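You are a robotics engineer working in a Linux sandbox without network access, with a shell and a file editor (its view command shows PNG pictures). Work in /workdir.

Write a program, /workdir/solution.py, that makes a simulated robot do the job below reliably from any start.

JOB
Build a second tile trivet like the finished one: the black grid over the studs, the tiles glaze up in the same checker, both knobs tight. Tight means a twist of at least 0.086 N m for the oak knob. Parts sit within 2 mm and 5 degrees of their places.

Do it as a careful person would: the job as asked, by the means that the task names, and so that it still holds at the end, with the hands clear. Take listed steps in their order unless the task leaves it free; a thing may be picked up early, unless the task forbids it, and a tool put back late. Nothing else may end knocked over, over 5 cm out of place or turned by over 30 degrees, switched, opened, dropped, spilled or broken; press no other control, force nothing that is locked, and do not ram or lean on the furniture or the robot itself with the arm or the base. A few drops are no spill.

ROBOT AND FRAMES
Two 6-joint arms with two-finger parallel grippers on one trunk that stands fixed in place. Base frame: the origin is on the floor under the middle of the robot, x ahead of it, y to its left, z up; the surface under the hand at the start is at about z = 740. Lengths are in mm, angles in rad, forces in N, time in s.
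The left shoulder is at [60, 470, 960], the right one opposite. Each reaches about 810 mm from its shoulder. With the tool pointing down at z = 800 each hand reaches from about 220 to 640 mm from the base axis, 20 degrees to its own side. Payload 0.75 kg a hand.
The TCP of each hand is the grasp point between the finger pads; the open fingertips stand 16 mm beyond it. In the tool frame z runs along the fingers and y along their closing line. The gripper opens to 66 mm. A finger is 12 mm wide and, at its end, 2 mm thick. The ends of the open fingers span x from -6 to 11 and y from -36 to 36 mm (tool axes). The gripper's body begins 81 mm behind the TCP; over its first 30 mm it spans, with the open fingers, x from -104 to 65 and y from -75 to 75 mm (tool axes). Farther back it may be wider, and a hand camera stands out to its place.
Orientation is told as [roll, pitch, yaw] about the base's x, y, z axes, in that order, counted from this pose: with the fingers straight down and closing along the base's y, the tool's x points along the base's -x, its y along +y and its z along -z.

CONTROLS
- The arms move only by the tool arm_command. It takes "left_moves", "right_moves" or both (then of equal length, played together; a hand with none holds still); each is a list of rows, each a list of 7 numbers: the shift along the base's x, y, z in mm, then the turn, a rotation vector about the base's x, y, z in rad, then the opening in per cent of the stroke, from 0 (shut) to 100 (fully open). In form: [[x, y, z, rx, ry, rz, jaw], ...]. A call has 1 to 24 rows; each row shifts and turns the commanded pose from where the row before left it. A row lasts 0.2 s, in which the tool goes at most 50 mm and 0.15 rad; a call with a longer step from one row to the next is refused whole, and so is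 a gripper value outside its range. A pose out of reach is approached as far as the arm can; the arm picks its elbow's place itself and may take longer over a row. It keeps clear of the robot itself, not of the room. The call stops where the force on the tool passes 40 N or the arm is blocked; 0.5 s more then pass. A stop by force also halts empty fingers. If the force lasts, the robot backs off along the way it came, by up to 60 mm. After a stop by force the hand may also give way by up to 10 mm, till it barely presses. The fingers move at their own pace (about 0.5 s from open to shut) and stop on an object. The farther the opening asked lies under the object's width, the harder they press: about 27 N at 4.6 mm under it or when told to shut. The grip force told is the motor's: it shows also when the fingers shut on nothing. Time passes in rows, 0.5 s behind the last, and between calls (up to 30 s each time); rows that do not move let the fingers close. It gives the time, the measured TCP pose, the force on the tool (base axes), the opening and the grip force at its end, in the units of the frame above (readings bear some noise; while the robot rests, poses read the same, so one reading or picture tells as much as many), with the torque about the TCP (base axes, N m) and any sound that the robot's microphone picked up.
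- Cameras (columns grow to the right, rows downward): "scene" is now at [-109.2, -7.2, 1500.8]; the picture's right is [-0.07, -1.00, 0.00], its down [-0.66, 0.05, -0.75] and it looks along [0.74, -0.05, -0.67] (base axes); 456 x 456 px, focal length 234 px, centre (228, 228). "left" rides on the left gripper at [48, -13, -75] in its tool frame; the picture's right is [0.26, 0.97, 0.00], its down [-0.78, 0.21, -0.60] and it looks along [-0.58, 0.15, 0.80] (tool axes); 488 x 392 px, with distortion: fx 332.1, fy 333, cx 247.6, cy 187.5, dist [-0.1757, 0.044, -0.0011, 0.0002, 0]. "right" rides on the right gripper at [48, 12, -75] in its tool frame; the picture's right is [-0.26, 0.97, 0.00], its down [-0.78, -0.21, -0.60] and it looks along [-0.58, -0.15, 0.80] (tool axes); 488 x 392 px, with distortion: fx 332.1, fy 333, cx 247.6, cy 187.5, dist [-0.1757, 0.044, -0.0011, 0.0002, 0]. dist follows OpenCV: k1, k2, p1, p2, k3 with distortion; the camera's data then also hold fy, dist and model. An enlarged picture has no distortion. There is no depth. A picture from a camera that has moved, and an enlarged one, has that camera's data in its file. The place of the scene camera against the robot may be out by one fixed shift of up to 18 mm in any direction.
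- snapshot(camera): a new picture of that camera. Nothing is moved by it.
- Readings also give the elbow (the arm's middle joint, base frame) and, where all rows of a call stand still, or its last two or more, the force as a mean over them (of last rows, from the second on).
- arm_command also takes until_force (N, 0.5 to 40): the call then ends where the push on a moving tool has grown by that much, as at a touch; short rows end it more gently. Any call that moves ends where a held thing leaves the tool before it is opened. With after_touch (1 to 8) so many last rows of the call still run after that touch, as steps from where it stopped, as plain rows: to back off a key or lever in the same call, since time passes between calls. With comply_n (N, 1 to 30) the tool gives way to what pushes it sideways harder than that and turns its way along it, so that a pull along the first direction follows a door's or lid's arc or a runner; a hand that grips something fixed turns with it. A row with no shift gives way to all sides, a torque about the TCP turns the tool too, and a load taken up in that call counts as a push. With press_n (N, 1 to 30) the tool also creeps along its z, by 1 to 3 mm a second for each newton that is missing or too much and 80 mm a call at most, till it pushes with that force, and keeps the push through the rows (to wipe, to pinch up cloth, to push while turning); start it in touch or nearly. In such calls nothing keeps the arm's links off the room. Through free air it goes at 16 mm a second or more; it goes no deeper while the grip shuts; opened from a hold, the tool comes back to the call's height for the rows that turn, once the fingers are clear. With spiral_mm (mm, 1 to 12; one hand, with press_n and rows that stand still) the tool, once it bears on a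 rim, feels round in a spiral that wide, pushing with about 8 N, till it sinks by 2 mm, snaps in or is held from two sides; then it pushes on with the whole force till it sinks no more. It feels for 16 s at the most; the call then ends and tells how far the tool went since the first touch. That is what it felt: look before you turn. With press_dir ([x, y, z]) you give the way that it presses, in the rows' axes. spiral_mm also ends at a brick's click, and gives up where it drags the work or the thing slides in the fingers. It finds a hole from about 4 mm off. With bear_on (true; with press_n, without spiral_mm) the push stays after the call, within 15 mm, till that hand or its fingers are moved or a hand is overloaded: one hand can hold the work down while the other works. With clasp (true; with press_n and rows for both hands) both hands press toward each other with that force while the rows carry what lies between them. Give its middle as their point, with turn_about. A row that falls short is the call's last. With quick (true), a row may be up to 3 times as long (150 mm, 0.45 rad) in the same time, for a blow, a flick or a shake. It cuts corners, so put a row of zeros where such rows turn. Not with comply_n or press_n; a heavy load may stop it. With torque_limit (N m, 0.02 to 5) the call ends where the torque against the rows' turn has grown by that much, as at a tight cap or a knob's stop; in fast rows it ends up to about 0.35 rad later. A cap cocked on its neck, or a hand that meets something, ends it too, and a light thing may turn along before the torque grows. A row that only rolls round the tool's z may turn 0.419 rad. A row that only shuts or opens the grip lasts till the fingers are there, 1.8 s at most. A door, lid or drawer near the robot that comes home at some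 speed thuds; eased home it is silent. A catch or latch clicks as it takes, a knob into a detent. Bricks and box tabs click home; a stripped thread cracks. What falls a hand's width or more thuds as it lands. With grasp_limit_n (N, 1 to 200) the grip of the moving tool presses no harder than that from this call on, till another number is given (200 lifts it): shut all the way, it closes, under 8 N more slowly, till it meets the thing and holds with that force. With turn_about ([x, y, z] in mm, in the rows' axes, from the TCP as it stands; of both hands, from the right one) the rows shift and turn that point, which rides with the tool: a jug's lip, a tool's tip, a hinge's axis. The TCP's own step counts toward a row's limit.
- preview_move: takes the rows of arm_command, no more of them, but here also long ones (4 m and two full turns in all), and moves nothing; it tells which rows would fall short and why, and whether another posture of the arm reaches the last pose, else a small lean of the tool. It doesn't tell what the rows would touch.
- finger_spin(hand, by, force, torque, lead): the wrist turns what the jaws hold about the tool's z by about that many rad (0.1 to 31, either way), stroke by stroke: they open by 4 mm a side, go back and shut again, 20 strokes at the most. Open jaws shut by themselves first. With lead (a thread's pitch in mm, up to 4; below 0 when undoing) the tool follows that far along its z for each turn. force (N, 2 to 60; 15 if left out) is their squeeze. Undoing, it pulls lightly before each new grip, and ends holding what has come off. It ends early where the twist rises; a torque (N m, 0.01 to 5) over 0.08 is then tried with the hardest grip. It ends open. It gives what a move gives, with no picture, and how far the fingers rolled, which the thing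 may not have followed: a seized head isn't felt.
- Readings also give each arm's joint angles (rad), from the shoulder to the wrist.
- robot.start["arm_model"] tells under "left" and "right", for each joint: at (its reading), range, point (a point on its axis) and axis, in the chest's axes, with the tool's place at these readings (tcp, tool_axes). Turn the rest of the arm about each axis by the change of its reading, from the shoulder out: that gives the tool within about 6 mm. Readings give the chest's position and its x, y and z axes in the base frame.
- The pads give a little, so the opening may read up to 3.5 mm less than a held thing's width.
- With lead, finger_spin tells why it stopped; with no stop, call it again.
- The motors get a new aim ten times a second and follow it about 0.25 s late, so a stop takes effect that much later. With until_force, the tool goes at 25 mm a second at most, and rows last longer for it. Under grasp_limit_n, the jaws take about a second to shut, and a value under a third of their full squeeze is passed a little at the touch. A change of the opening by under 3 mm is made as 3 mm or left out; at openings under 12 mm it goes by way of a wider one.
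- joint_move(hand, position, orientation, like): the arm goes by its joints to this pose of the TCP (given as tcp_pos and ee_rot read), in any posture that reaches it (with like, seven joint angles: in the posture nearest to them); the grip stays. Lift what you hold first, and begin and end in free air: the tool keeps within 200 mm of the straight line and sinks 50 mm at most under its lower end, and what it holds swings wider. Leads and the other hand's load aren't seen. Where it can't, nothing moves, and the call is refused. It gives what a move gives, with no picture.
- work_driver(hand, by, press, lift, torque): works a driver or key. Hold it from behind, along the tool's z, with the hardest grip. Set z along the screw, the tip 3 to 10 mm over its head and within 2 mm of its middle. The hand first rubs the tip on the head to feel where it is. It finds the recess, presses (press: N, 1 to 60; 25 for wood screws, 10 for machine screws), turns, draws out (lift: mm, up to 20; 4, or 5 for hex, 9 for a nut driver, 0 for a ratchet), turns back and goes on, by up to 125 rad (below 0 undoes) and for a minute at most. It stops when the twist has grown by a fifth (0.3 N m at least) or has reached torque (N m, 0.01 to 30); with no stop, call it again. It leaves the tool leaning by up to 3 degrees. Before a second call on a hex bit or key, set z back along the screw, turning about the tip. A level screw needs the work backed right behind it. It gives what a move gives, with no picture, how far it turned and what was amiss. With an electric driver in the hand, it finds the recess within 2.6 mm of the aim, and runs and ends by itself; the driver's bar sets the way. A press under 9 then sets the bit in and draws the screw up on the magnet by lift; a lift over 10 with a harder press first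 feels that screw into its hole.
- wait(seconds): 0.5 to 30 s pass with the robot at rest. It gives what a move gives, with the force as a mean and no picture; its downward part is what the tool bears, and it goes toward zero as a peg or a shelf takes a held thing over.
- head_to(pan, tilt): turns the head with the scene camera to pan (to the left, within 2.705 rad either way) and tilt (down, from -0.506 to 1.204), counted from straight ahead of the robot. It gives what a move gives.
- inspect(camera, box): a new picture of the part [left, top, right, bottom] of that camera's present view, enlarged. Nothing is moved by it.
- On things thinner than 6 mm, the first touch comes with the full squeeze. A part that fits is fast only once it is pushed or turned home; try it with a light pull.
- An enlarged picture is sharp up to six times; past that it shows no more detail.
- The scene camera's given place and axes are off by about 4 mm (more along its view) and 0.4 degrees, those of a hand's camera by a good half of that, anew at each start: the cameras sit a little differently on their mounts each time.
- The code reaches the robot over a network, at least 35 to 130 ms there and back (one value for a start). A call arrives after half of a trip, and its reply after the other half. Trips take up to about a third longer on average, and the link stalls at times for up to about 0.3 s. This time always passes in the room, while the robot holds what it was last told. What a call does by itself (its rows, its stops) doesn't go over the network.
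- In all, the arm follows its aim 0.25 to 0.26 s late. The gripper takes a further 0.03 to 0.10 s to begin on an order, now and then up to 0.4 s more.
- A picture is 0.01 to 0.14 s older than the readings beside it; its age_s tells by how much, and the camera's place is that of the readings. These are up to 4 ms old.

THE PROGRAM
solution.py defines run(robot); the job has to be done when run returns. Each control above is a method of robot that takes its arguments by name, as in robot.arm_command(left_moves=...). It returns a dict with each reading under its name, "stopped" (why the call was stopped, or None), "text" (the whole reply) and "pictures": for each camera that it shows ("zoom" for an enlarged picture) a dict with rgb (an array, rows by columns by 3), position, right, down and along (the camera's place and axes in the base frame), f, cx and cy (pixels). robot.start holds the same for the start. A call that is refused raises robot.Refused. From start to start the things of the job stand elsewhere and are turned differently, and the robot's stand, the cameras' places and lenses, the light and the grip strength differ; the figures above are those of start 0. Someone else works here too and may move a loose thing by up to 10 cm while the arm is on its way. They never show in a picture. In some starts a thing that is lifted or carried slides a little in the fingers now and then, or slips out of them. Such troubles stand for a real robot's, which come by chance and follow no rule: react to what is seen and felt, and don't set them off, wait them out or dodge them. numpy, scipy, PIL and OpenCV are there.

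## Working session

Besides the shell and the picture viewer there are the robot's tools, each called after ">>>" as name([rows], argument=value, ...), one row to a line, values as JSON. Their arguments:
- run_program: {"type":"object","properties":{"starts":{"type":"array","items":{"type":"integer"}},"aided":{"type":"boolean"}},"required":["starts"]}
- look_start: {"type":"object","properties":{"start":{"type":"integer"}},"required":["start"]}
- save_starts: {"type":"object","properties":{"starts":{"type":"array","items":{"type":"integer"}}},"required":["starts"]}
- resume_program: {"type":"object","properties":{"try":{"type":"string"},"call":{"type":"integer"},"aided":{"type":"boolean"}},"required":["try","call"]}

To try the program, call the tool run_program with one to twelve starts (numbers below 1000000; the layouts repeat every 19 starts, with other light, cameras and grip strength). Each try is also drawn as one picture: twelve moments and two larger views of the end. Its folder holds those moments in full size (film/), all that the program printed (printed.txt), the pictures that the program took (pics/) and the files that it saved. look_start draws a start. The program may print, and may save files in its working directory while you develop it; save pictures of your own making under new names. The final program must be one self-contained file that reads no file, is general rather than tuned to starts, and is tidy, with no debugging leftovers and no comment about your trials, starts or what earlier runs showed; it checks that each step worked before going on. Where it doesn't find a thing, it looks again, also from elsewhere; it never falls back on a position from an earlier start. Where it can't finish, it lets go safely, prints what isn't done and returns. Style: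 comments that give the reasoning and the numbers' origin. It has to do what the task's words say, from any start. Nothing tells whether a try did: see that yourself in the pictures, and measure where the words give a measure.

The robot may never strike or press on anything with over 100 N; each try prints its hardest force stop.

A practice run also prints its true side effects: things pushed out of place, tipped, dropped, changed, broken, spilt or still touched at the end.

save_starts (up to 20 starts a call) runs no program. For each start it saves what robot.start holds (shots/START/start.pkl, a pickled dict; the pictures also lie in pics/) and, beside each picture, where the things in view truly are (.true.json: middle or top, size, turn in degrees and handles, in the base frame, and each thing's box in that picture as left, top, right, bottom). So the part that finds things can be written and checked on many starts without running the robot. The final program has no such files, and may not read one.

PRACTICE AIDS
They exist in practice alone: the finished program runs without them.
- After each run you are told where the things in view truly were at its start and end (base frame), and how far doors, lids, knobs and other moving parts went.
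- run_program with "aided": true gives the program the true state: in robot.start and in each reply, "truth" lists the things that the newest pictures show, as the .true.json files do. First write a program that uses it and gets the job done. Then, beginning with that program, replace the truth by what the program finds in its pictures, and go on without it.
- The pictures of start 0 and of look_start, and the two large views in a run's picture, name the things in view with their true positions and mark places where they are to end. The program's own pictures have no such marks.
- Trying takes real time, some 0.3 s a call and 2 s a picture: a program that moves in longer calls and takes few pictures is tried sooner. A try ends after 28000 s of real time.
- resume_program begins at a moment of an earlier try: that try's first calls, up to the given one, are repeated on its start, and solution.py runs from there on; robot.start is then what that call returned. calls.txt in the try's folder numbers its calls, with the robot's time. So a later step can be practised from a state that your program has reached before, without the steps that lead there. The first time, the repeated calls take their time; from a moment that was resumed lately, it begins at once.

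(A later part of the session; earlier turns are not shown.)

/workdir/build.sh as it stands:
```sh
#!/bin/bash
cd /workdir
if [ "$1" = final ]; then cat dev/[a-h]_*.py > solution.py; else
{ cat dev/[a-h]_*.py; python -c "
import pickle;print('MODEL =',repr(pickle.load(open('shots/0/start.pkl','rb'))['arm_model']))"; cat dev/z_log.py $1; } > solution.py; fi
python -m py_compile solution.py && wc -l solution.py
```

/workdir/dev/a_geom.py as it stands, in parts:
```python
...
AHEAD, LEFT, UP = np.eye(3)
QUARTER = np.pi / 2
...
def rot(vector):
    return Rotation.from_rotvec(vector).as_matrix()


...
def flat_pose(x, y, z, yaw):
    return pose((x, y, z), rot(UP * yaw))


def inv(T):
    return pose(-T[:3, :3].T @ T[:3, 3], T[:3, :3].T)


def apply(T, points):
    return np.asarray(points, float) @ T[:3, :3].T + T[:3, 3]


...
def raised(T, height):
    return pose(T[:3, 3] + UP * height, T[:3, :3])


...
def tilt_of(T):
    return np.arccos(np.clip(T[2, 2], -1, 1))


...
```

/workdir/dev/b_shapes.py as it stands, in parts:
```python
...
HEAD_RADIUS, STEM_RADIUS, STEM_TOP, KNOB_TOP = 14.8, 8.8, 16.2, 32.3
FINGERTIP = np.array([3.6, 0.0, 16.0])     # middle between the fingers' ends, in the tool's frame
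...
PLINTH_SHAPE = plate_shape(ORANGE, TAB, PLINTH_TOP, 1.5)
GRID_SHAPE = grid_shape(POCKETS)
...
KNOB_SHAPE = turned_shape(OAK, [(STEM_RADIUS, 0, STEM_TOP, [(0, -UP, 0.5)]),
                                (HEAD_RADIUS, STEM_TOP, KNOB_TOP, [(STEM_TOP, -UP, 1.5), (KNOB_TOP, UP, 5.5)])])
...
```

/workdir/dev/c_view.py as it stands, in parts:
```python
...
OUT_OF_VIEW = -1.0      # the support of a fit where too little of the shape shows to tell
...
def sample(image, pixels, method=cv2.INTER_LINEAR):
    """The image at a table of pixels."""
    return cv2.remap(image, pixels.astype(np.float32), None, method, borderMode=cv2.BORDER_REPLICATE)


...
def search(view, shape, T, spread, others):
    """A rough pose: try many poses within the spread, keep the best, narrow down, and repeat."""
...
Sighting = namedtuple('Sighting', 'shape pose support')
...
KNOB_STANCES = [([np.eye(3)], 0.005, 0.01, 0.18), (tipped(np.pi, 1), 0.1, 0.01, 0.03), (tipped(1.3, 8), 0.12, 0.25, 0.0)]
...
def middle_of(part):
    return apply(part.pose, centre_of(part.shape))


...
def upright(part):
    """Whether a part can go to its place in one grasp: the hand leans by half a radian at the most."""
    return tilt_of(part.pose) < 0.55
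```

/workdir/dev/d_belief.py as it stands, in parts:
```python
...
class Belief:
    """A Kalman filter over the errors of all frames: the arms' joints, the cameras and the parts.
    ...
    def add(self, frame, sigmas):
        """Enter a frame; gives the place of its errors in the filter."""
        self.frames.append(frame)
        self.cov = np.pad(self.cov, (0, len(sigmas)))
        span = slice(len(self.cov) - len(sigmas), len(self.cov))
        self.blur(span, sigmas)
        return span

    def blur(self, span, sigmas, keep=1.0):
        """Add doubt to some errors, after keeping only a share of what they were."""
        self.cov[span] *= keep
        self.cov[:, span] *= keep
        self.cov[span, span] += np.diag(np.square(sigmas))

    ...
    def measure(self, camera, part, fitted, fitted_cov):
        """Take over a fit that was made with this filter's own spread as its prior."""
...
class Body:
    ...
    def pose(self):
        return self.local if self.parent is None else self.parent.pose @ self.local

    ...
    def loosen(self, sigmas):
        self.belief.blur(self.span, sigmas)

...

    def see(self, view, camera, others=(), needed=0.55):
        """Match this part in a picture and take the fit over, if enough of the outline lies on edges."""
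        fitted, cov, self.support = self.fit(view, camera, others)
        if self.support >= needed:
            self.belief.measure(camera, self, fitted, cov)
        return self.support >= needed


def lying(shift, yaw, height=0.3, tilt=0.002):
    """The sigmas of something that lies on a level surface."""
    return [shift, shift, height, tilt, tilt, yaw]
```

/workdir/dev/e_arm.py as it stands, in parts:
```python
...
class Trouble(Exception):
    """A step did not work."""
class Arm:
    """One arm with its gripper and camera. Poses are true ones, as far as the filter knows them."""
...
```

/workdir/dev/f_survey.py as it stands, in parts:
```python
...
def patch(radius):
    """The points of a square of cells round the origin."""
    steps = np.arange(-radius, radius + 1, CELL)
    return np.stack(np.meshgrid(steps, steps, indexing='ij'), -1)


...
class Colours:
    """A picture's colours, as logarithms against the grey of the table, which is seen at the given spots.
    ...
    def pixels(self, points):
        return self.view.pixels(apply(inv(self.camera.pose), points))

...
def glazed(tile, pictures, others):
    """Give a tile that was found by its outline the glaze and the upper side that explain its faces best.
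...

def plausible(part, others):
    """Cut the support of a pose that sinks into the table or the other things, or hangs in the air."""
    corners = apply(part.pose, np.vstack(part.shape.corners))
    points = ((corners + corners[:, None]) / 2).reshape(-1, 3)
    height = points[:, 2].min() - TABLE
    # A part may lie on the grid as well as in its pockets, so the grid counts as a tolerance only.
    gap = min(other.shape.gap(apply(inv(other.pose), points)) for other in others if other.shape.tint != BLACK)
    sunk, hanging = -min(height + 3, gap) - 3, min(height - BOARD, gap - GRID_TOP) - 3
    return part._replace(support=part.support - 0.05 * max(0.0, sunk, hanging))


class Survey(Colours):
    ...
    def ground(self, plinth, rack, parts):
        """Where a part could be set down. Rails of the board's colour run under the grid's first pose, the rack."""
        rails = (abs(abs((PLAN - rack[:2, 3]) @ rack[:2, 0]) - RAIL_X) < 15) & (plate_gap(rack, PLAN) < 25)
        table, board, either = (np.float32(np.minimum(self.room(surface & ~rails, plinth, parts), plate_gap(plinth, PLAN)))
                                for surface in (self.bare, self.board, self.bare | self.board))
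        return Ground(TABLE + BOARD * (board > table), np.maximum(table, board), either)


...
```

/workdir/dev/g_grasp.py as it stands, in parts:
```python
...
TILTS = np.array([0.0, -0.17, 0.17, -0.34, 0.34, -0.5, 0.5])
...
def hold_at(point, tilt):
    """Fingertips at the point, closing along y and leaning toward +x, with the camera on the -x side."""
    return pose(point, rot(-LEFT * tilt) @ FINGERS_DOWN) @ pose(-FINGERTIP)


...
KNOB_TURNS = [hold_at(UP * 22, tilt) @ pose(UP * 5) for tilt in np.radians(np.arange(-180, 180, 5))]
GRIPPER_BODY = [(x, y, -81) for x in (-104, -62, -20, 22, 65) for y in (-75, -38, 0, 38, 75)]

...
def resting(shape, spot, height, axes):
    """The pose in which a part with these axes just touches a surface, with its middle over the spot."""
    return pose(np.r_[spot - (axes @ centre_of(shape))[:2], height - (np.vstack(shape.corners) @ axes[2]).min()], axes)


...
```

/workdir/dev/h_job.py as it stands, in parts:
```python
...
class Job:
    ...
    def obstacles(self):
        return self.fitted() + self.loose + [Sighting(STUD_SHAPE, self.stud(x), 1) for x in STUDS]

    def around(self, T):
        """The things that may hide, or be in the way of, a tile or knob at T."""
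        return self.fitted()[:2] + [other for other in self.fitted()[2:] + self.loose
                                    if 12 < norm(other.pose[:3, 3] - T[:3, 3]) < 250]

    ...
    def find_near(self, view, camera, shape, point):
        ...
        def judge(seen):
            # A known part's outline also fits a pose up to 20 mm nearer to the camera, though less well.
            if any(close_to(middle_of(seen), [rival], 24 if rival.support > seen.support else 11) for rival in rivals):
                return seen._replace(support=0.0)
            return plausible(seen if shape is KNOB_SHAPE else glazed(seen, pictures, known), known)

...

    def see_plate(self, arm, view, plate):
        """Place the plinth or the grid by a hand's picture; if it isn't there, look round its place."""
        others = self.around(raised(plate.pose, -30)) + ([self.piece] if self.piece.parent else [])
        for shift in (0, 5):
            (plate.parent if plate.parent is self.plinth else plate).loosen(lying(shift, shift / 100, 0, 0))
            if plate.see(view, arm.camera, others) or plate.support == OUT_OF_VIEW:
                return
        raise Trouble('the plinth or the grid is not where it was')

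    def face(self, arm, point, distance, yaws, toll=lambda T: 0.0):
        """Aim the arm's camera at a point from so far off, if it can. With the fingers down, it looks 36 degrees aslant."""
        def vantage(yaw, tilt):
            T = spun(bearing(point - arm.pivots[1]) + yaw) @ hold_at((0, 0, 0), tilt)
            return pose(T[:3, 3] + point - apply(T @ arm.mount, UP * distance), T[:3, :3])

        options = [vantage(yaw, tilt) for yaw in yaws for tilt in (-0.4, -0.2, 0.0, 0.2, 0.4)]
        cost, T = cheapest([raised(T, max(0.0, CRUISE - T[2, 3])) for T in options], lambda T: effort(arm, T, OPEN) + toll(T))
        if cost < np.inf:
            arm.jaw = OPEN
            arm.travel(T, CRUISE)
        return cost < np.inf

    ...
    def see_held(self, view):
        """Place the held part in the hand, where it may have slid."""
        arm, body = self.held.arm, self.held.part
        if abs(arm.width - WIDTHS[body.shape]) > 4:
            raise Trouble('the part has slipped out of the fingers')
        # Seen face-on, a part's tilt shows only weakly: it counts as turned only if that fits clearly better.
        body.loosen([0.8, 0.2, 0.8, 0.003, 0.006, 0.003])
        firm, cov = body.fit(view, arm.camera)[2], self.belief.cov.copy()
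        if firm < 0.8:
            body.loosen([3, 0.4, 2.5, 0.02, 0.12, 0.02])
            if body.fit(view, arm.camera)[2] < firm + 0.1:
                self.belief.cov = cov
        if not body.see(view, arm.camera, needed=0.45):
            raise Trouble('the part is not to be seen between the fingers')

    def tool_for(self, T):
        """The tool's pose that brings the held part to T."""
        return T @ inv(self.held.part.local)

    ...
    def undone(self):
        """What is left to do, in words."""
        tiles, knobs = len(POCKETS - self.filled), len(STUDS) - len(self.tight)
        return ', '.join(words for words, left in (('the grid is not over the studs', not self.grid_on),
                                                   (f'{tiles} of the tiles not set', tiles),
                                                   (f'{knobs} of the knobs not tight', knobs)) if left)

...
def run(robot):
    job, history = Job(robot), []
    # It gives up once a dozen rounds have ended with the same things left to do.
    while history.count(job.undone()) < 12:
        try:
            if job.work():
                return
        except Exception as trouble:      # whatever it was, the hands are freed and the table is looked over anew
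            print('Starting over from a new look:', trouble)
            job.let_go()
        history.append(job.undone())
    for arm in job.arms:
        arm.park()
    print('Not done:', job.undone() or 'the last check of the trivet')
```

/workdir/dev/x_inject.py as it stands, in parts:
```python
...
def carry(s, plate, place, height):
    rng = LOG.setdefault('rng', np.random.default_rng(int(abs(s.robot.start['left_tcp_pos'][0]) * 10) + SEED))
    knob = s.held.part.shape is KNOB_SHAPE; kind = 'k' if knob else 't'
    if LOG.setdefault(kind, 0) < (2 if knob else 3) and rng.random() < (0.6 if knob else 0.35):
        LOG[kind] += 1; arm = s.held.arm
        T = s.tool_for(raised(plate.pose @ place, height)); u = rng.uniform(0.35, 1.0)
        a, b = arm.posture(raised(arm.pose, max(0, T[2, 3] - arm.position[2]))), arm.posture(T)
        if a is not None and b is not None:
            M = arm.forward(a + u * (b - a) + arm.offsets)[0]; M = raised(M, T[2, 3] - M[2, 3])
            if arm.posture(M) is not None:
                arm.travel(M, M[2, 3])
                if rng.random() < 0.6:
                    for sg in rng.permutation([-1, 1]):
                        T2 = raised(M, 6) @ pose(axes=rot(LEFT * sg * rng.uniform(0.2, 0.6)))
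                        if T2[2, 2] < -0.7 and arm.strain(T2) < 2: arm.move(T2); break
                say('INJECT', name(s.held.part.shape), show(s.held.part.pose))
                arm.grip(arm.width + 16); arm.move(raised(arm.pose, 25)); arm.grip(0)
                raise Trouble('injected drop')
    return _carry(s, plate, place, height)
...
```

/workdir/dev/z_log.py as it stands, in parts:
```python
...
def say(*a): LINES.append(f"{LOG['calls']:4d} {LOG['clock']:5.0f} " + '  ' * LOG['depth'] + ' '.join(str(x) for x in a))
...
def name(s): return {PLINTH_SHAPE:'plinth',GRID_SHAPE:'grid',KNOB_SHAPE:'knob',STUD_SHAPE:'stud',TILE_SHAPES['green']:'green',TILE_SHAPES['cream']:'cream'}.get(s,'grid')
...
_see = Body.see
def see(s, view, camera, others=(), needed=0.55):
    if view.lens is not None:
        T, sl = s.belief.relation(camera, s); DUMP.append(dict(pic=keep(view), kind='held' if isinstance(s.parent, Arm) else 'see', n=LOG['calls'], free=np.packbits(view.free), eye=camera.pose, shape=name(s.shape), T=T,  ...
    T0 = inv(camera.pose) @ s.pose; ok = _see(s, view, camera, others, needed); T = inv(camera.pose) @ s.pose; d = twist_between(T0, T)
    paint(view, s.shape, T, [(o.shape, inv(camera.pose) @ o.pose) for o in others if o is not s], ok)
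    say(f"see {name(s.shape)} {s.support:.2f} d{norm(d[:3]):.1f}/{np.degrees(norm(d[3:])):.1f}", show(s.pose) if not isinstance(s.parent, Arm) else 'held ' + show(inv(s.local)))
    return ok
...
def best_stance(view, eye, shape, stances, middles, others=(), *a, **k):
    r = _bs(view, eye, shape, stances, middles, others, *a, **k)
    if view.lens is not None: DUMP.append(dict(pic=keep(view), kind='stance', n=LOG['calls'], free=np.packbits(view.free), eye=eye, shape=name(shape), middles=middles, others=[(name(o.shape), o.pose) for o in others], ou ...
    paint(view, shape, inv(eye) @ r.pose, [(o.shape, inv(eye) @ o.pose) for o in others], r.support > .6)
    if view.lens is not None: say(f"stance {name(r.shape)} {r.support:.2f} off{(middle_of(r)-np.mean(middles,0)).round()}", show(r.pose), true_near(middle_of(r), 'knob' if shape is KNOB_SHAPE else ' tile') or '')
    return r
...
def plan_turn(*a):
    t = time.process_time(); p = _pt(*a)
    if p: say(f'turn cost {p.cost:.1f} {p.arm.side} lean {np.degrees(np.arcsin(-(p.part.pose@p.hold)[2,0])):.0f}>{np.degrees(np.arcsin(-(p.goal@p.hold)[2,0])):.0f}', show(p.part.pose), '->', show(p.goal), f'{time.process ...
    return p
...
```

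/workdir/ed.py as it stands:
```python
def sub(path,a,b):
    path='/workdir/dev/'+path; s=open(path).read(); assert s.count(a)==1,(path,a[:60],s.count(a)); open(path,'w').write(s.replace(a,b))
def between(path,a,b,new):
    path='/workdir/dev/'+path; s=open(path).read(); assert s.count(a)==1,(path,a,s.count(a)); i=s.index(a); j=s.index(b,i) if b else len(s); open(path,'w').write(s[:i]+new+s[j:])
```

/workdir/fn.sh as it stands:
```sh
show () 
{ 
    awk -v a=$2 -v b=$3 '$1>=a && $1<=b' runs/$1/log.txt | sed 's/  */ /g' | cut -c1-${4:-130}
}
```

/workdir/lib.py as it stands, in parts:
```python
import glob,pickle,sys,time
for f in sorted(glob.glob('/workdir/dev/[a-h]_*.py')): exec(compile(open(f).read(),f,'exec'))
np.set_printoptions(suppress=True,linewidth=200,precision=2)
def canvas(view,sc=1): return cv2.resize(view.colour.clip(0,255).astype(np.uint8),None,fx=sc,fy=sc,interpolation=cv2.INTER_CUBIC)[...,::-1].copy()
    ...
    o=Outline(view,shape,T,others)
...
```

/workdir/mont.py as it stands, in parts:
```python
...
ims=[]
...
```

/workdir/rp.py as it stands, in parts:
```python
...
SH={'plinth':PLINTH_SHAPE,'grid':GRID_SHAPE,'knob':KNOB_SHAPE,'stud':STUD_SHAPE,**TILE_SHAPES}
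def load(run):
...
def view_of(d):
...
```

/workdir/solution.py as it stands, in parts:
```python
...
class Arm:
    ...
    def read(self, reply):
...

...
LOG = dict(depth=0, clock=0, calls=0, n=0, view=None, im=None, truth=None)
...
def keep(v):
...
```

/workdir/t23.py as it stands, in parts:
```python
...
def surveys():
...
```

```bash
cd /workdir && . ./fn.sh; show 043_start55 145 200 150 | grep -v "see grid"; echo ...;  show 043_start55 238 275 150 | grep -v "see grid"
```

```text
 146 274 see green 1.00 d2.3/0.1 [448.1 204.5 750.1] yaw89.7 tilt0.1
 146 274 grab left green tilt-29 q[0.4 0.55 1.8 0.71 0.73 1.38]
 148 277 settle: True miss[ 0.2 -0.5 -0.4] [-0.2 -0.1 0.1] F[-7. 3. 4.]
 149 278 grip: 0 -> 38.9
 149 278 mend_grip 
 150 278 see green 1.00 d0.7/0.3 held [10.4 -0.2 21.5] yaw-179.8 tilt151.4
 152 286 travel: left miss[-3.1 1.9 -1.4] [ 0.3 0.5 -0.3] F[-12. 11. 2.]
 153 286 see green 1.00 d0.5/0.2 held [10.5 -0.2 20.9] yaw-179.7 tilt151.3
 153 286 slide_in [[ -1. -0.
 156 289 see green 0.94 d0.6/0.7 held [10.5 -0.1 21.5] yaw-179.9 tilt151.3
 157 290 settle: True miss[0.1 0.3 0. ] [0.1 0.3 0.3] F[ 2. -2. 3.]
 160 299 see green 0.98 d1.1/0.2 held [10.4 0.2 20.5] yaw179.9 tilt151.4
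 160 299 slide_in: True [-0.48 -0.71 1.05]
 160 299 release at [470.9 6.9 761.4] yaw87.9 tilt0.2
 161 300 grip: 48 -> 47.8
 163 302 check hand (-1, 1) False 0.98 xy0.7 z-2.0 t4.2 y-0.7 TRUE z766 t0
 163 302 TROUBLE a tile does not lie flat in its pocket
 163 302 take_stock 
 175 306 check head (-1, -1) True 0.95 xy1.0 z-0.1 t0.8 y-0.2 TRUE z766 t0
 175 306 check head (-1, 0) True 0.99 xy0.7 z0.2 t1.0 y0.8 TRUE z766 t0
 175 306 check head (-1, 1) True 0.89 xy0.3 z0.4 t1.0 y0.2 TRUE z766 t0
 177 334 travel: left miss[-0.2 -0.6 -2. ] [ 0.1 0.2 -0. ] F[-10. 12. 0.]
 178 334 check hand (-1, 1) True 0.99 xy0.2 z0.7 t1.2 y-0.5 TRUE z766 t0
 179 339 travel: left miss[ 1.2 2.6 -2.4] [0.5 0.2 0.5] F[-14. 12. -0.]
 180 339 check hand (-1, 1) True 0.95 xy0.9 z1.1 t0.0 y0.1 TRUE z766 t0
 180 339 check head (0, -1) True 1.00 xy0.6 z0.6 t0.9 y0.1 TRUE z766 t0
 180 339 check head (0, 0) False 0.38 xy15.0 z2.2 t6.7 y1.4 TRUE z762 t0
 180 339 check head (0, 1) False 0.86 xy6.1 z-0.2 t2.7 y-0.5 TRUE z766 t0
 180 339 check head (1, -1) False 0.46 xy10.9 z2.4 t1.5 y0.1 TRUE z766 t0
 180 339 check head (1, 0) False 0.89 xy4.9 z-1.0 t3.4 y0.2 TRUE z762 t0
 180 339 check head (1, 1) False 0.51 xy1.4 z0.8 t8.2 y0.6 TRUE z762 t0
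 180 339 take_stock: edge 304.0 on True filled 4 loose g[610 272 746]0.98 c[598 123 746]0.97 c[526 128 745]0.97 g[604 197 746]0.93 g[536 277 745]0.86 
 180 339 gather 5
 180 339 gather: g[610 272 753]t0 c[598 123 753]t0 c[526 128 752]t0 g[604 197 753]t0 g[536 277 752]t0
 180 339 set_tile (0, 0)
 182 350 travel: left miss[-1.4 1.7 -4.5] [ 0.2 0.1 -0.3] F[16. -4. -4.]
 183 350 stance green 0.97 off[-10. -4. 6.] [525.6 273.2 750.7] yaw-4.5 tilt0.0 TRUE z756 t0
 185 352 see green 1.00 d0.7/0.1 [525.7 273.2 751.2] yaw85.6 tilt0.0
 185 352 grab left green tilt-29 q[0.2 0.71 1.49 0.58 0.98 1.31]
 186 353 settle: True miss[0.5 0.8 0.9] [0.2 0.2 0.4] F[-10. 3. 4.]
 187 354 grip: 0 -> 38.9
 187 354 mend_grip 
 188 354 see green 1.00 d0.3/0.4 held [11.3 -0.2 23.3] yaw-179.7 tilt151.5
 190 361 travel: left miss[-4.5 -0.7 0.9] [-0. 0.5 -0.3] F[-9. 11. 1.]
 191 361 see green 0.99 d1.2/0.2 held [11.2 0.2 22.2] yaw-179.6 tilt151.6
 191 361 slide_in [[-1. -0. 0
 194 364 see green 1.00 d0.2/0.4 held [11. 0.1 22.4] yaw-179.9 tilt152.0
 200 370 settle: True miss[-0.4 -1.2 1.4] [-0. -0. 0.] F[-4. 5. -4.]
...
 238 451 see green 0.97 d1.2/0.5 held [ 5.6 -0.2 23.5] yaw179.9 tilt169.8
 242 466 travel: right miss[ 0.3 -0. 0.7] [-0.1 0.2 -0.3] F[ 8. 11. -5.]
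 243 466 see green 0.93 d1.4/0.2 held [ 4.4 -0.2 24.2] yaw179.9 tilt170.0
 243 466 slide_in [[ -0. 1.
 246 469 see green 0.96 d0.3/0.2 held [ 4.4 -0.1 24.4] yaw179.8 tilt169.9
 250 473 settle: True miss[-0.3 0.3 -1.3] [-0.1 0.1 0.2] F[ 3. 4. -7.]
 253 482 see green 0.98 d0.4/0.4 held [ 4.3 0.3 24.7] yaw179.7 tilt169.6
 253 482 slide_in: True [ 0.44 0.42 -0.27]
 253 482 release at [352.6 -98.6 759.3] yaw176.7 tilt0.5
 254 483 grip: 48 -> 47.8
 256 485 check hand (1, -1) False 0.99 xy0.8 z0.3 t4.3 y-0.4 TRUE z766 t0
 256 485 TROUBLE a tile does not lie flat in its pocket
 256 485 take_stock 
 268 489 check head (-1, -1) True 0.95 xy0.8 z0.0 t0.5 y-0.1 TRUE z766 t0
 268 489 check head (-1, 0) True 1.00 xy0.5 z0.3 t0.9 y0.1 TRUE z766 t0
 268 489 check head (-1, 1) True 0.94 xy0.1 z0.3 t0.7 y0.3 TRUE z766 t0
 268 489 check head (0, -1) True 1.00 xy0.5 z0.8 t0.8 y-0.4 TRUE z766 t0
 268 489 check head (0, 0) True 0.93 xy0.5 z1.0 t0.7 y-0.6 TRUE z762 t0
 268 489 check head (0, 1) False 0.73 xy6.0 z-0.3 t2.6 y0.1 TRUE z766 t0
 268 489 check head (1, -1) True 0.97 xy0.9 z0.2 t0.5 y-0.5 TRUE z766 t0
 270 517 travel: right miss[-1.6 -1.5 -0.9] [-0.1 0.4 -0.1] F[-5. -9. 2.]
 271 517 check hand (1, -1) False 0.93 xy0.5 z1.6 t4.7 y-0.0 TRUE z766 t0
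 273 526 travel: right miss[1.3 1.5 0.3] [ 0.2 -0.3 0.3] F[-6. -8. 1.]
 274 526 check hand (1, -1) True 0.96 xy0.8 z0.8 t1.5 y-0.5 TRUE z766 t0
 275 530 travel: right miss[-0.9 0.6 -2.8] [-0.4 0.4 -0.5] F[ 8. 11. -3.]
```

```bash
cd /workdir && cat > t33.py <<'EOF'
from rp import *
import sys
rows=[]
for run in sorted(glob.glob('runs/03[4-9]*')+glob.glob('runs/04*')):
    if not os.path.exists(run+'/dump.pkl') or not os.path.exists(run+'/log.txt'): continue
    L={}
    for l in open(run+'/log.txt'):
        m=re.search(r'stance knob (\S+) .* TRUE z(\d+) t(\d+)',l)
        if m: L.setdefault(int(l.split()[0]),(float(m.group(1)),int(m.group(2)),int(m.group(3))))
    if not L: continue
    D=pickle.load(open(run+'/dump.pkl','rb')); done=set()
    for d in D:
        if d['kind']=='stance' and d['shape']=='knob' and d['n'] in L and d['n'] not in done and L[d['n']][0]>0.6 and 'pic' in d:
            done.add(d['n']); s,z,t=L[d['n']]
            if 20<t<150: continue
            rows.append(dict(d,run=run,true=(z,t),s=s))
pickle.dump(rows,open('knobviews.pkl','wb')); print(len(rows),sum(r['true'][1]>150 for r in rows))
for d in rows:
    v=view_of(d); o=[Sighting(SH[n],T,1) for n,T in d['others']]
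    r=[best_stance(v,d['eye'],KNOB_SHAPE,[st],d['middles'],o,7) for st in KNOB_STANCES[:2]]
    print(d['run'][5:],d['n'],d['true'],' | '.join(f"{x.support:.2f} z{middle_of(x)[2]:.0f} t{np.degrees(tilt_of(x.pose)):.0f}" for x in r))
EOF
OMP_NUM_THREADS=1 python t33.py > t33.txt; head -1 t33.txt; grep "16[0-9])\|17[0-9])\|180)" t33.txt; echo; grep ", 0)" t33.txt | awk '{print $5,$9}' | sort -k2 -r | head -20 | tr '\n' ';'; python mont.py v/a.png 3 1.0 runs/043_start58/d0727.jpg runs/043_start58/d0729.jpg runs/043_start58/d0830.jpg runs/043_start58/d0832.jpg runs/043_start58/d0834.jpg runs/043_start58/d0839.jpg
```

```text
102 9
043_start58 727 (765, 169) 0.79 z753 t0 | 0.89 z767 t168
043_start58 729 (765, 169) 0.82 z752 t0 | 0.87 z766 t169
043_start58 731 (765, 169) 0.78 z753 t0 | 0.50 z768 t169
043_start58 830 (765, 169) 0.87 z751 t0 | 0.85 z766 t169
043_start58 832 (765, 169) 1.00 z751 t0 | 0.63 z766 t163

1.00 0.82;0.97 0.80;1.00 0.79;1.00 0.78;0.97 0.78;0.89 0.78;1.00 0.77;0.93 0.77;1.00 0.76;0.93 0.76;0.89 0.76;1.00 0.75;1.00 0.75;1.00 0.75;1.00 0.75;0.93 0.75;0.83 0.75;0.80 0.75;1.00 0.74;1.00 0.74;
```

View /workdir/v/a.png

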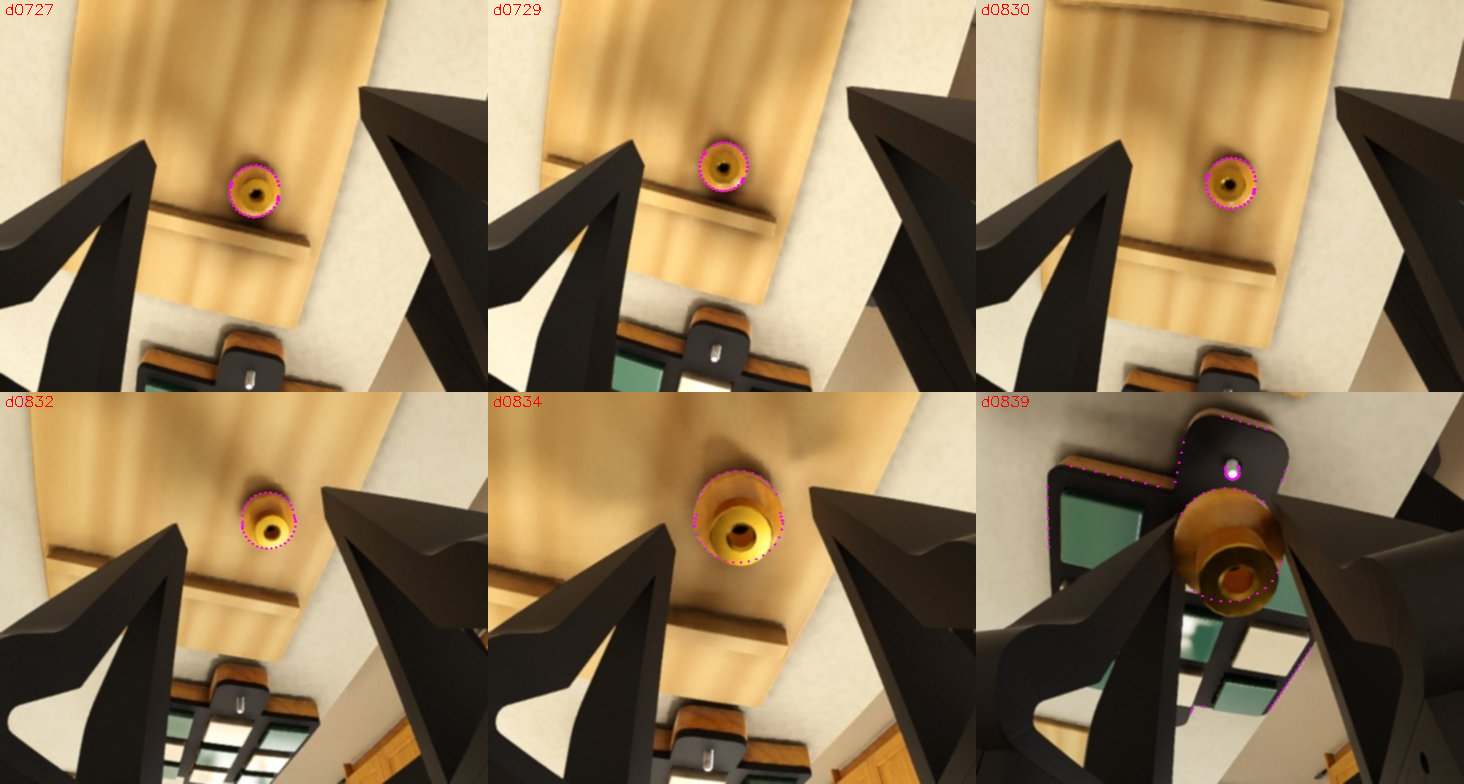

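```bash
cd /workdir && cat > t34.py <<'EOF'
from rp import *
rows=pickle.load(open('knobviews.pkl','rb')); out=[]
for d in rows:
    v=view_of(d); o=[Sighting(SH[n],T,1) for n,T in d['others']]
    r=best_stance(v,d['eye'],KNOB_SHAPE,KNOB_STANCES[:1],d['middles'],o,7)
    res=[]
    for rad in (8,10):
        g=np.linspace(-rad,rad,21); P=np.array([[(x,y,KNOB_TOP-2) for x in g for y in g if np.hypot(x,y)<=rad]])
        px=v.pixels(apply(inv(d['eye'])@r.pose,P)); fr=sample(v.free,px,cv2.INTER_NEAREST)[0]>0
        b=sample(v.log,px)[0][:,0]
        res.append(np.median(b)-np.percentile(b,1))
    out.append((res,d['run'][5:],d['n'],d['true'],r.support,fr.mean(),middle_of(r)[2]))
for o in sorted(out,key=lambda o:-o[0][0])[:24]: print(np.round(o[0],2),*o[1:4],f'{o[4]:.2f} free{o[5]:.2f} z{o[6]:.0f}')
print([ (np.round(o[0],2),o[1],o[2]) for o in out if o[3][1]>150])
EOF
OMP_NUM_THREADS=1 python t34.py
```

```text
[2.24 2.21] 043_start58 727 (765, 169) 0.79 free1.00 z753
[2.17 2.15] 043_start58 729 (765, 169) 0.82 free1.00 z752
[2.04 2.05] 043_start58 830 (765, 169) 0.87 free1.00 z751
[1.87 1.75] 043_start58 832 (765, 169) 1.00 free1.00 z751
[1.1  0.97] 043_start58 731 (765, 169) 0.78 free1.00 z753
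[0.37 0.41] 043_start57 676 (787, 0) 0.83 free1.00 z787
[0.31 0.89] 043_start66 803 (759, 152) 0.71 free1.00 z745
[0.31 0.33] 043_start57 741 (787, 0) 0.76 free1.00 z787
[0.28 0.31] 043_start57 688 (787, 0) 0.78 free1.00 z788
[0.27 0.25] 043_start57 794 (787, 0) 0.81 free1.00 z788
[0.27 0.23] 043_start57 702 (787, 0) 0.83 free1.00 z787
[0.19 0.23] 043_start66 800 (759, 152) 0.79 free1.00 z750
[0.19 0.32] 043_start66 785 (759, 152) 0.78 free1.00 z747
[0.15 0.16] 043_start59 624 (765, 0) 0.96 free1.00 z766
[0.15 0.3 ] 043_start66 783 (759, 152) 0.89 free1.00 z750
[0.15 0.15] 038_start44 630 (756, 0) 0.97 free1.00 z756
[0.13 0.15] 038_start45 516 (756, 0) 1.00 free1.00 z758
[0.13 0.15] 038_start42 463 (765, 0) 0.95 free1.00 z765
[0.13 0.17] 041_start54 580 (766, 2) 0.94 free1.00 z768
[0.12 0.13] 038_start45 637 (756, 0) 1.00 free1.00 z758
[0.12 0.12] 038_start43 549 (756, 0) 1.00 free1.00 z756
[0.12 0.13] 041_start54 578 (766, 2) 1.00 free1.00 z768
[0.11 0.15] 043_start57 604 (787, 0) 0.97 free1.00 z789
[0.11 0.14] 041_start50 586 (765, 0) 0.95 free1.00 z766
[(array([2.24, 2.21], dtype=float32), '043_start58', 727), (array([2.17, 2.15], dtype=float32), '043_start58', 729), (array([1.1 , 0.97], dtype=float32), '043_start58', 731), (array([2.04, 2.05], dtype=float32), '043_start58', 830), (array([1.87, 1.75], dtype=float32), '043_start58', 832), (array([0.15, 0.3 ], dtype=float32), '043_start66', 783), (array([0.19, 0.32], dtype=float32), '043_start66', 785), (array([0.19, 0.23], dtype=float32), '043_start66', 800), (array([0.31, 0.89], dtype=float32), '043_start66', 803)]
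```

```bash
cd /workdir && cp -r dev dev_bak_1600 && cat ed.py && cat dev/x_ref.py && cat > /tmp/p1.py <<'EOF'
import sys; sys.path.insert(0,'/workdir')
from ed import *
between('d_belief.py','    def see(self, view','def lying(','''    def see(self, view, camera, others=(), needed=0.55, doubts=()):
        """Match this part in a picture and take the fit over, if enough of the outline lies on edges.

        After a poor fit the doubts (frame, sigmas) are added; they stay if it then fits clearly better.
        """
        fit = self.fit(view, camera, others)
        if doubts and OUT_OF_VIEW < fit[2] < 0.85:
            firm = self.belief.cov.copy()
            for frame, sigmas in doubts:
                self.belief.blur(frame.span, sigmas)
            wide = self.fit(view, camera, others)
            if fit[2] < max(needed, wide[2] - 0.1):
                fit = wide
            else:
                self.belief.cov = firm
        fitted, cov, self.support = fit
        if self.support >= needed:
            self.belief.measure(camera, self, fitted, cov)
        return self.support >= needed


''')
between('h_job.py','    def see_plate(','    def face(','''    def see_plate(self, looker, view, plate):
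        """Place the plinth or the grid by a picture. It may have slid, and an arm may still be a degree off."""
        others = self.around(raised(plate.pose, -30)) + ([self.piece] if self.piece.parent else [])
        doubts = [(self.plinth if self.grid_on else plate, lying(5, 0.05, 0, 0))]
        if looker in self.arms:
            doubts.append((looker, np.repeat([0.012, 0], 6)))
        if not plate.see(view, looker.camera, others, doubts=doubts) and plate.support != OUT_OF_VIEW:
            raise Trouble('the plinth or the grid is not where it was')

''')
between('h_job.py','        # Seen face-on, a part\'s tilt','    def tool_for(','''        # Seen face-on, a part's tilt shows only weakly, so a turn between the pads is just a second guess.
        body.loosen([0.8, 0.2, 0.8, 0.003, 0.006, 0.003])
        if not body.see(view, arm.camera, needed=0.45, doubts=[(body, [3, 0.4, 2.5, 0.02, 0.12, 0.02])]):
            raise Trouble('the part is not to be seen between the fingers')

''')
sub('h_job.py',"return plausible(seen if shape is KNOB_SHAPE else glazed(seen, pictures, known), known)",
 "seen = domed(seen, pictures[1]) if shape is KNOB_SHAPE else glazed(seen, pictures, known)\n            return plausible(seen, self.obstacles())")
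sub('f_survey.py','def plausible(part, others):','''def domed(knob, picture):
    """From above, a knob's outline is the same either way up. Shade darkens its dome by 0.4 at most, its bore by 1.1 or more."""
    top = apply(knob.pose @ pose(UP * (KNOB_TOP - 2)), np.pad(patch(6), ((0, 0), (0, 0), (0, 1))))
    red = sample(picture.log, picture.pixels(top))[..., 0]
    return knob._replace(support=0.0) if upright(knob) and np.median(red) - red.min() > 0.65 else knob


def plausible(part, others):''')
sub('g_grasp.py',"GRIPPER_BODY = [","""# A knob that has rolled against the trivet leaves no room for a finger beside it; it is taken by its two ends.
KNOB_TURNS += [pose(UP * KNOB_TOP / 2, rot(UP * QUARTER) @ rot(AHEAD * side * QUARTER)) @ hold_at((0, 0, -5), tilt)
               for side in (-1, 1) for tilt in TILTS[:3]]
GRIPPER_BODY = [""")
sub('h_job.py',"""    # It gives up once a dozen rounds have ended with the same things left to do.
    while history.count(job.undone()) < 12:""","""    # A part that falls takes up to four rounds to stand up again. After 24 without any gain it gives up.
    while history.count(job.undone()) < 24:""")
sub('z_log.py',"def see(s, view, camera, others=(), needed=0.55):","def see(s, view, camera, others=(), needed=0.55, doubts=()):")
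sub('z_log.py',"ok = _see(s, view, camera, others, needed); T","c0 = np.trace(s.belief.cov); f0 = s.fit(view, camera, others)[2] if doubts else 1; ok = _see(s, view, camera, others, needed, doubts); T")
sub('z_log.py','''say(f"see {name(s.shape)} {s.support:.2f} d''','''say(f"see {name(s.shape)} {s.support:.2f}{f' WIDE{f0:.2f}' if doubts and s.support != f0 else ''} d''')
EOF
python /tmp/p1.py && cat t22.py | head -40
```

```text
def sub(path,a,b):
    path='/workdir/dev/'+path; s=open(path).read(); assert s.count(a)==1,(path,a[:60],s.count(a)); open(path,'w').write(s.replace(a,b))
def between(path,a,b,new):
    path='/workdir/dev/'+path; s=open(path).read(); assert s.count(a)==1,(path,a,s.count(a)); i=s.index(a); j=s.index(b,i) if b else len(s); open(path,'w').write(s[:i]+new+s[j:])
REF='/workdir/runs/028_start4/drops.pkl'
from lib import *
from multiprocessing import Pool
class Rb: start=pickle.load(open('shots/0/start.pkl','rb'))
B=Belief(); arms=[Arm(Rb,B,s) for s in('left','right')]
from t23 import surveys
GR=[]
for f,d,sv in surveys():
    rack=[flat_pose(*t['centre'],np.radians(t['yaw'])) for t in d['truth'] if t['name']=='grid board'][0]
    GR.append((sv.ground(d['plinth'],rack,sv.tiles([(d['model'],45),(d['plinth'],10)])),d['plinth'],sv))
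def one(k):
    rng=np.random.default_rng(k); room,P,sv=GR[(k//4)%2]; px=P[0,3]
    shape,tilt=[(TILE_SHAPES['green'],QUARTER),(TILE_SHAPES['green'],np.pi),(KNOB_SHAPE,1.24),(KNOB_SHAPE,2.95)][k%4]
    spot=np.array([rng.uniform(px-70,520),rng.uniform(-500,400)]); T=resting(shape,spot,look_up(np.float32(room.height),spot[None])[0],rot(UP*rng.uniform(0,6.3))@rot(LEFT*tilt))
    g=plate_gap(P,spot)
    if g<25: T=raised(T,34)
    part=Sighting(shape,T,1); out=f"{k%4} {spot.round()} g{g:.0f}"
    for _ in range(4):
        t=time.time(); p=plan_turn(arms,part,room,[Sighting(PLINTH_SHAPE,P,1)])
        if not p: out+=' NONE'; break
        tl=tilt_of(p.goal); out+=f" | {p.arm.side[0]} c{p.cost:.1f} t{np.degrees(tl):.0f} {p.goal[:2,3].round()} {time.time()-t:.0f}s"
        if tl<0.8: break
        new=(QUARTER if shape is not KNOB_SHAPE else 1.24) if tl<2.5 else tilt
        y=p.goal[:3,1]; s=np.sign(np.cross(UP,p.goal[:3,2])@y)
        part=Sighting(shape,resting(shape,middle_of(Sighting(shape,p.goal,1))[:2],look_up(np.float32(room.height),p.goal[None,:2,3])[0],rot(y*s*(new-tl))@p.goal[:3,:3]),1)
    return out
if __name__=='__main__':
    for px in(318,400):
        G=flat_pose(px,0,760,QUARTER)
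        print(px,[round(p.cost,1) if p else None for p in(plan_carry(arms,[Sighting(TILE_SHAPES['green'],flat_pose(400,250,749,.3),1)],TILE_HOLDS,pocket_pose(G,q),[]) for q in sorted(POCKETS))])
    for xy in((278,-497),(391,-572),(477,-572),(296,-363),(526,-439)):
        p=plan_carry(arms,[Sighting(KNOB_SHAPE,flat_pose(*xy,740,0),1)],[SPINNING_HOLD],flat_pose(340,-107,766,0),[]); print(xy,p and round(p.cost,1),end='; ')
    print()
    ims=[]
    for g,_,sv in GR:
        im=sv.plan(sv.view.colour,0).clip(0,255).astype(np.uint8)[...,::-1].copy(); im[(g.level>40)&(g.height>TABLE)]=(0,0,255); ims.append(im[::-1,::-1].copy())
    cv2.imwrite('/tmp/m.png',tile_images(ims,2))
    for r in sorted(Pool(2).map(one,range(48))): print(r)
```

```bash
cd /workdir && cat sv.py && cat > t35.py <<'EOF'
from rp import *
rows=pickle.load(open('knobviews.pkl','rb')); n=0
class C: pass
for d in rows:
    v=view_of(d); o=[Sighting(SH[n],T,1) for n,T in d['others']]
    cam=C(); cam.pose=d['eye']; p=Colours(v,cam,np.array([[400.,0]]))
    r=best_stance(v,d['eye'],KNOB_SHAPE,KNOB_STANCES[:1],d['middles'],o,7)
    z=domed(r,p).support==0
    if z or d['true'][1]>150:
        q=best_stance(v,d['eye'],KNOB_SHAPE,KNOB_STANCES,d['middles'],o,7,lambda s:domed(s,p))
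        print(d['run'][5:],d['n'],d['true'],z,f'{q.support:.2f} t{np.degrees(tilt_of(q.pose)):.0f}')
class Rb: start=pickle.load(open('shots/0/start.pkl','rb'))
B=Belief(); arms=[Arm(Rb,B,s) for s in('left','right')]
from t23 import surveys
f,d,sv=next(iter(surveys()))
rack=[flat_pose(*t['centre'],np.radians(t['yaw'])) for t in d['truth'] if t['name']=='grid board'][0]
g=sv.ground(d['plinth'],rack,[])
P=flat_pose(350.8,75.4,740,np.radians(90.8)); obs=[Sighting(PLINTH_SHAPE,P,1),Sighting(GRID_SHAPE,raised(P,20),1)]
for mid,az,tl in(((390,-46,754),90,97),((390,-46,754),-90,71),((415,-26,754),180,98),((415,-26,754),0,71),((450,-300,754),30,71)):
    T=resting(KNOB_SHAPE,np.array(mid[:2],float),740,rot(UP*np.radians(az))@rot(LEFT*np.radians(tl)))
    t=time.time(); p=plan_turn(arms,Sighting(KNOB_SHAPE,T,1),g,obs)
    tool=p.part.pose@p.hold
    print(mid,az,tl,p.arm.side,round(p.cost,1),'ends' if abs(p.hold[2,1])>.9 else 'side','tips',apply(tool,FINGERTIP).round(1),'z',tool[:3,2],'y',tool[:3,1],'goal tilt',np.degrees(tilt_of(p.goal)).round(),(p.goal@p.hold)[:3,2],f'{time.time()-t:.0f}s')
EOF
OMP_NUM_THREADS=1 python t35.py
```

```text
from lib import *
import json,os,re,types
class Cam:
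    def __init__(s,T): s.pose=T
    @property
    def position(s): return s.pose[:3,3]
def pic(run,n):
    calls=[int(l.split()[0]) for l in open(run+'/calls.txt') if 'inspect' in l]
    fs=sorted(glob.glob(run+'/pics/*_zoom.png'),key=lambda p:int(os.path.basename(p).split('_')[0]))
    f=fs[calls.index(n)][:-4]; j=json.load(open(f+'.json')); j['rgb']=cv2.imread(f+'.png')[...,::-1]; return j
def stocks(run):
    """(call of first zoom, grid pose, filled) for every take_stock with the grid on"""
    L=open(run+'/log.txt').read().split('\n'); out=[]
    for i,l in enumerate(L):
        if 'take_stock:' in l and 'on True' in l:
            j=max(k for k in range(i) if L[k].rstrip().endswith('take_stock'))
            g=[x for x in L[j:i] if 'see grid' in x]
            if not g: continue
            n=int(g[0].split()[0]); m=re.search(r'\[(.*?)\] yaw(\S+)',g[-1]); p=np.array(m[1].split(),float)
            out.append(((max(int(L[j].split()[0]),0),n),flat_pose(*p[:2],TABLE+PLINTH_TOP,np.radians(float(m[2]))),int(re.search(r'filled (\d)',l)[1]),l))
    return out
def survey_at(run,n,G):
    calls=[int(l.split()[0]) for l in open(run+'/calls.txt') if 'inspect' in l]
    P=[pic(run,k) for k in calls if n[0]<k<=n[1]]
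    rows=[];
    for p in P:
        if rows and abs(rows[-1][0]['cy']-p['cy'])<1: rows[-1].append(p)
        else: rows.append([p])
    v=View(dict(P[0],rgb=joined([joined([p['rgb'] for p in r]).swapaxes(0,1) for r in rows]).swapaxes(0,1)))
    B=Belief(); cam=Body(B,v.told,[10.]*3+[.007]*3); g=Body(B,G,[.3,.3,.1,.001,.001,.003],None,grid_shape(frozenset()))
    g.see(v,cam); return Survey(v,cam),g.support
def fitted(S,G):
    out=[]
    for p in POCKETS:
        c=S.colour_at(pocket_pose(G,p),TILE_TOP,6)
        if c in TILE_SHAPES: out.append(Sighting(TILE_SHAPES[c],pocket_pose(G,p),1))
    return out
if __name__=='__main__':
    run='runs/'+sys.argv[1]; st=stocks(run); print([(s[0],s[2]) for s in st])
    n0,G0,*_=st[0]; S0,su=survey_at(run,n0,G0); n1,G1,*_=st[int(sys.argv[2])]; S1,s1=survey_at(run,n1,G1); print(su,s1)
    if G0[:3,0]@G1[:3,0]<0: G0=G0@spun(np.pi)
    taken=[(raised(G1,-PLINTH_TOP),10)]
    known=fitted(S1,G1)+S1.tiles(taken)+S1.knobs(taken)
    pts=S1.changes(S0,G0@inv(G1),known); print(np.round(pts))
    ims=[]
    for S in (S0,S1):
        im=S.plan(S.view.colour,25).clip(0,255).astype(np.uint8)[...,::-1].copy()
        for p in pts: cv2.circle(im,tuple(((p[:2]-PLAN[0,0])/CELL)[::-1].astype(int)),5,(0,0,255),1)
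        ims.append(cv2.resize(im[::-1,::-1][120:,20:520],None,fx=2,fy=2))
    cv2.imwrite('v/a.png',np.vstack(ims))
043_start58 727 (765, 169) True 0.89 t168
043_start58 729 (765, 169) True 0.87 t169
043_start58 731 (765, 169) True 0.67 t89
043_start58 830 (765, 169) True 0.85 t169
043_start58 832 (765, 169) True 0.82 t66
043_start66 783 (759, 152) False 0.89 t0
043_start66 785 (759, 152) False 0.78 t0
043_start66 800 (759, 152) False 0.79 t0
043_start66 803 (759, 152) False 0.98 t154
(390, -46, 754) 90 97 right 6.6 ends tips [390.  -46.6 751.7] z [ 0.   -0.12 -0.99] y [ 0.    0.99 -0.12] goal tilt 96.0 [ 0.  -0.1 -1. ] 2s
(390, -46, 754) -90 71 right 8.3 side tips [390.  -49.7 751.2] z [-0.    0.36 -0.93] y [ 1.  0. -0.] goal tilt 6.0 [ 0.    0.7  -0.72] 2s
(415, -26, 754) 180 98 right 6.5 ends tips [415.7 -26.  752. ] z [ 0.14  0.17 -0.98] y [ 0.99 -0.    0.14] goal tilt 96.0 [-0.17  0.1  -0.98] 2s
(415, -26, 754) 0 71 right 8.7 ends tips [416.6 -26.  749.2] z [ 0.33 -0.   -0.95] y [-0.95  0.   -0.33] goal tilt 96.0 [-0.   0.1 -1. ] 2s
(450, -300, 754) 30 71 right 1.7 side tips [ 452.9 -298.3  751.4] z [-0.38 -0.22 -0.9 ] y [-0.5   0.87 -0.  ] goal tilt 6.0 [ 0.    0.63 -0.77] 2s
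```

```bash
cd /workdir && cat >> dev/x_inject.py <<'EOF'
SEED = 3
_pt2 = plan_turn
def plan_turn(arms, part, *a):
    global KNOB_TURNS
    if part.shape is KNOB_SHAPE and 0.9 < tilt_of(part.pose) < 2 and not LOG.get('ends'):
        LOG['ends'] = 1; keep = KNOB_TURNS; KNOB_TURNS = keep[-6:]; say('FORCED ENDS')
        try: return _pt2(arms, part, *a)
        finally: KNOB_TURNS = keep
    return _pt2(arms, part, *a)
EOF
sed -i 's/(2 if knob else 3)/(2 if knob else 2)/; s/(0.6 if knob else 0.35)/(0.7 if knob else 0.25)/' dev/x_inject.py; ./build.sh dev/x_inject.py && python -c "
import ast;ast.parse(open('solution.py').read());import solution;print('ok')"
```

```text
2348 solution.py
ok
```

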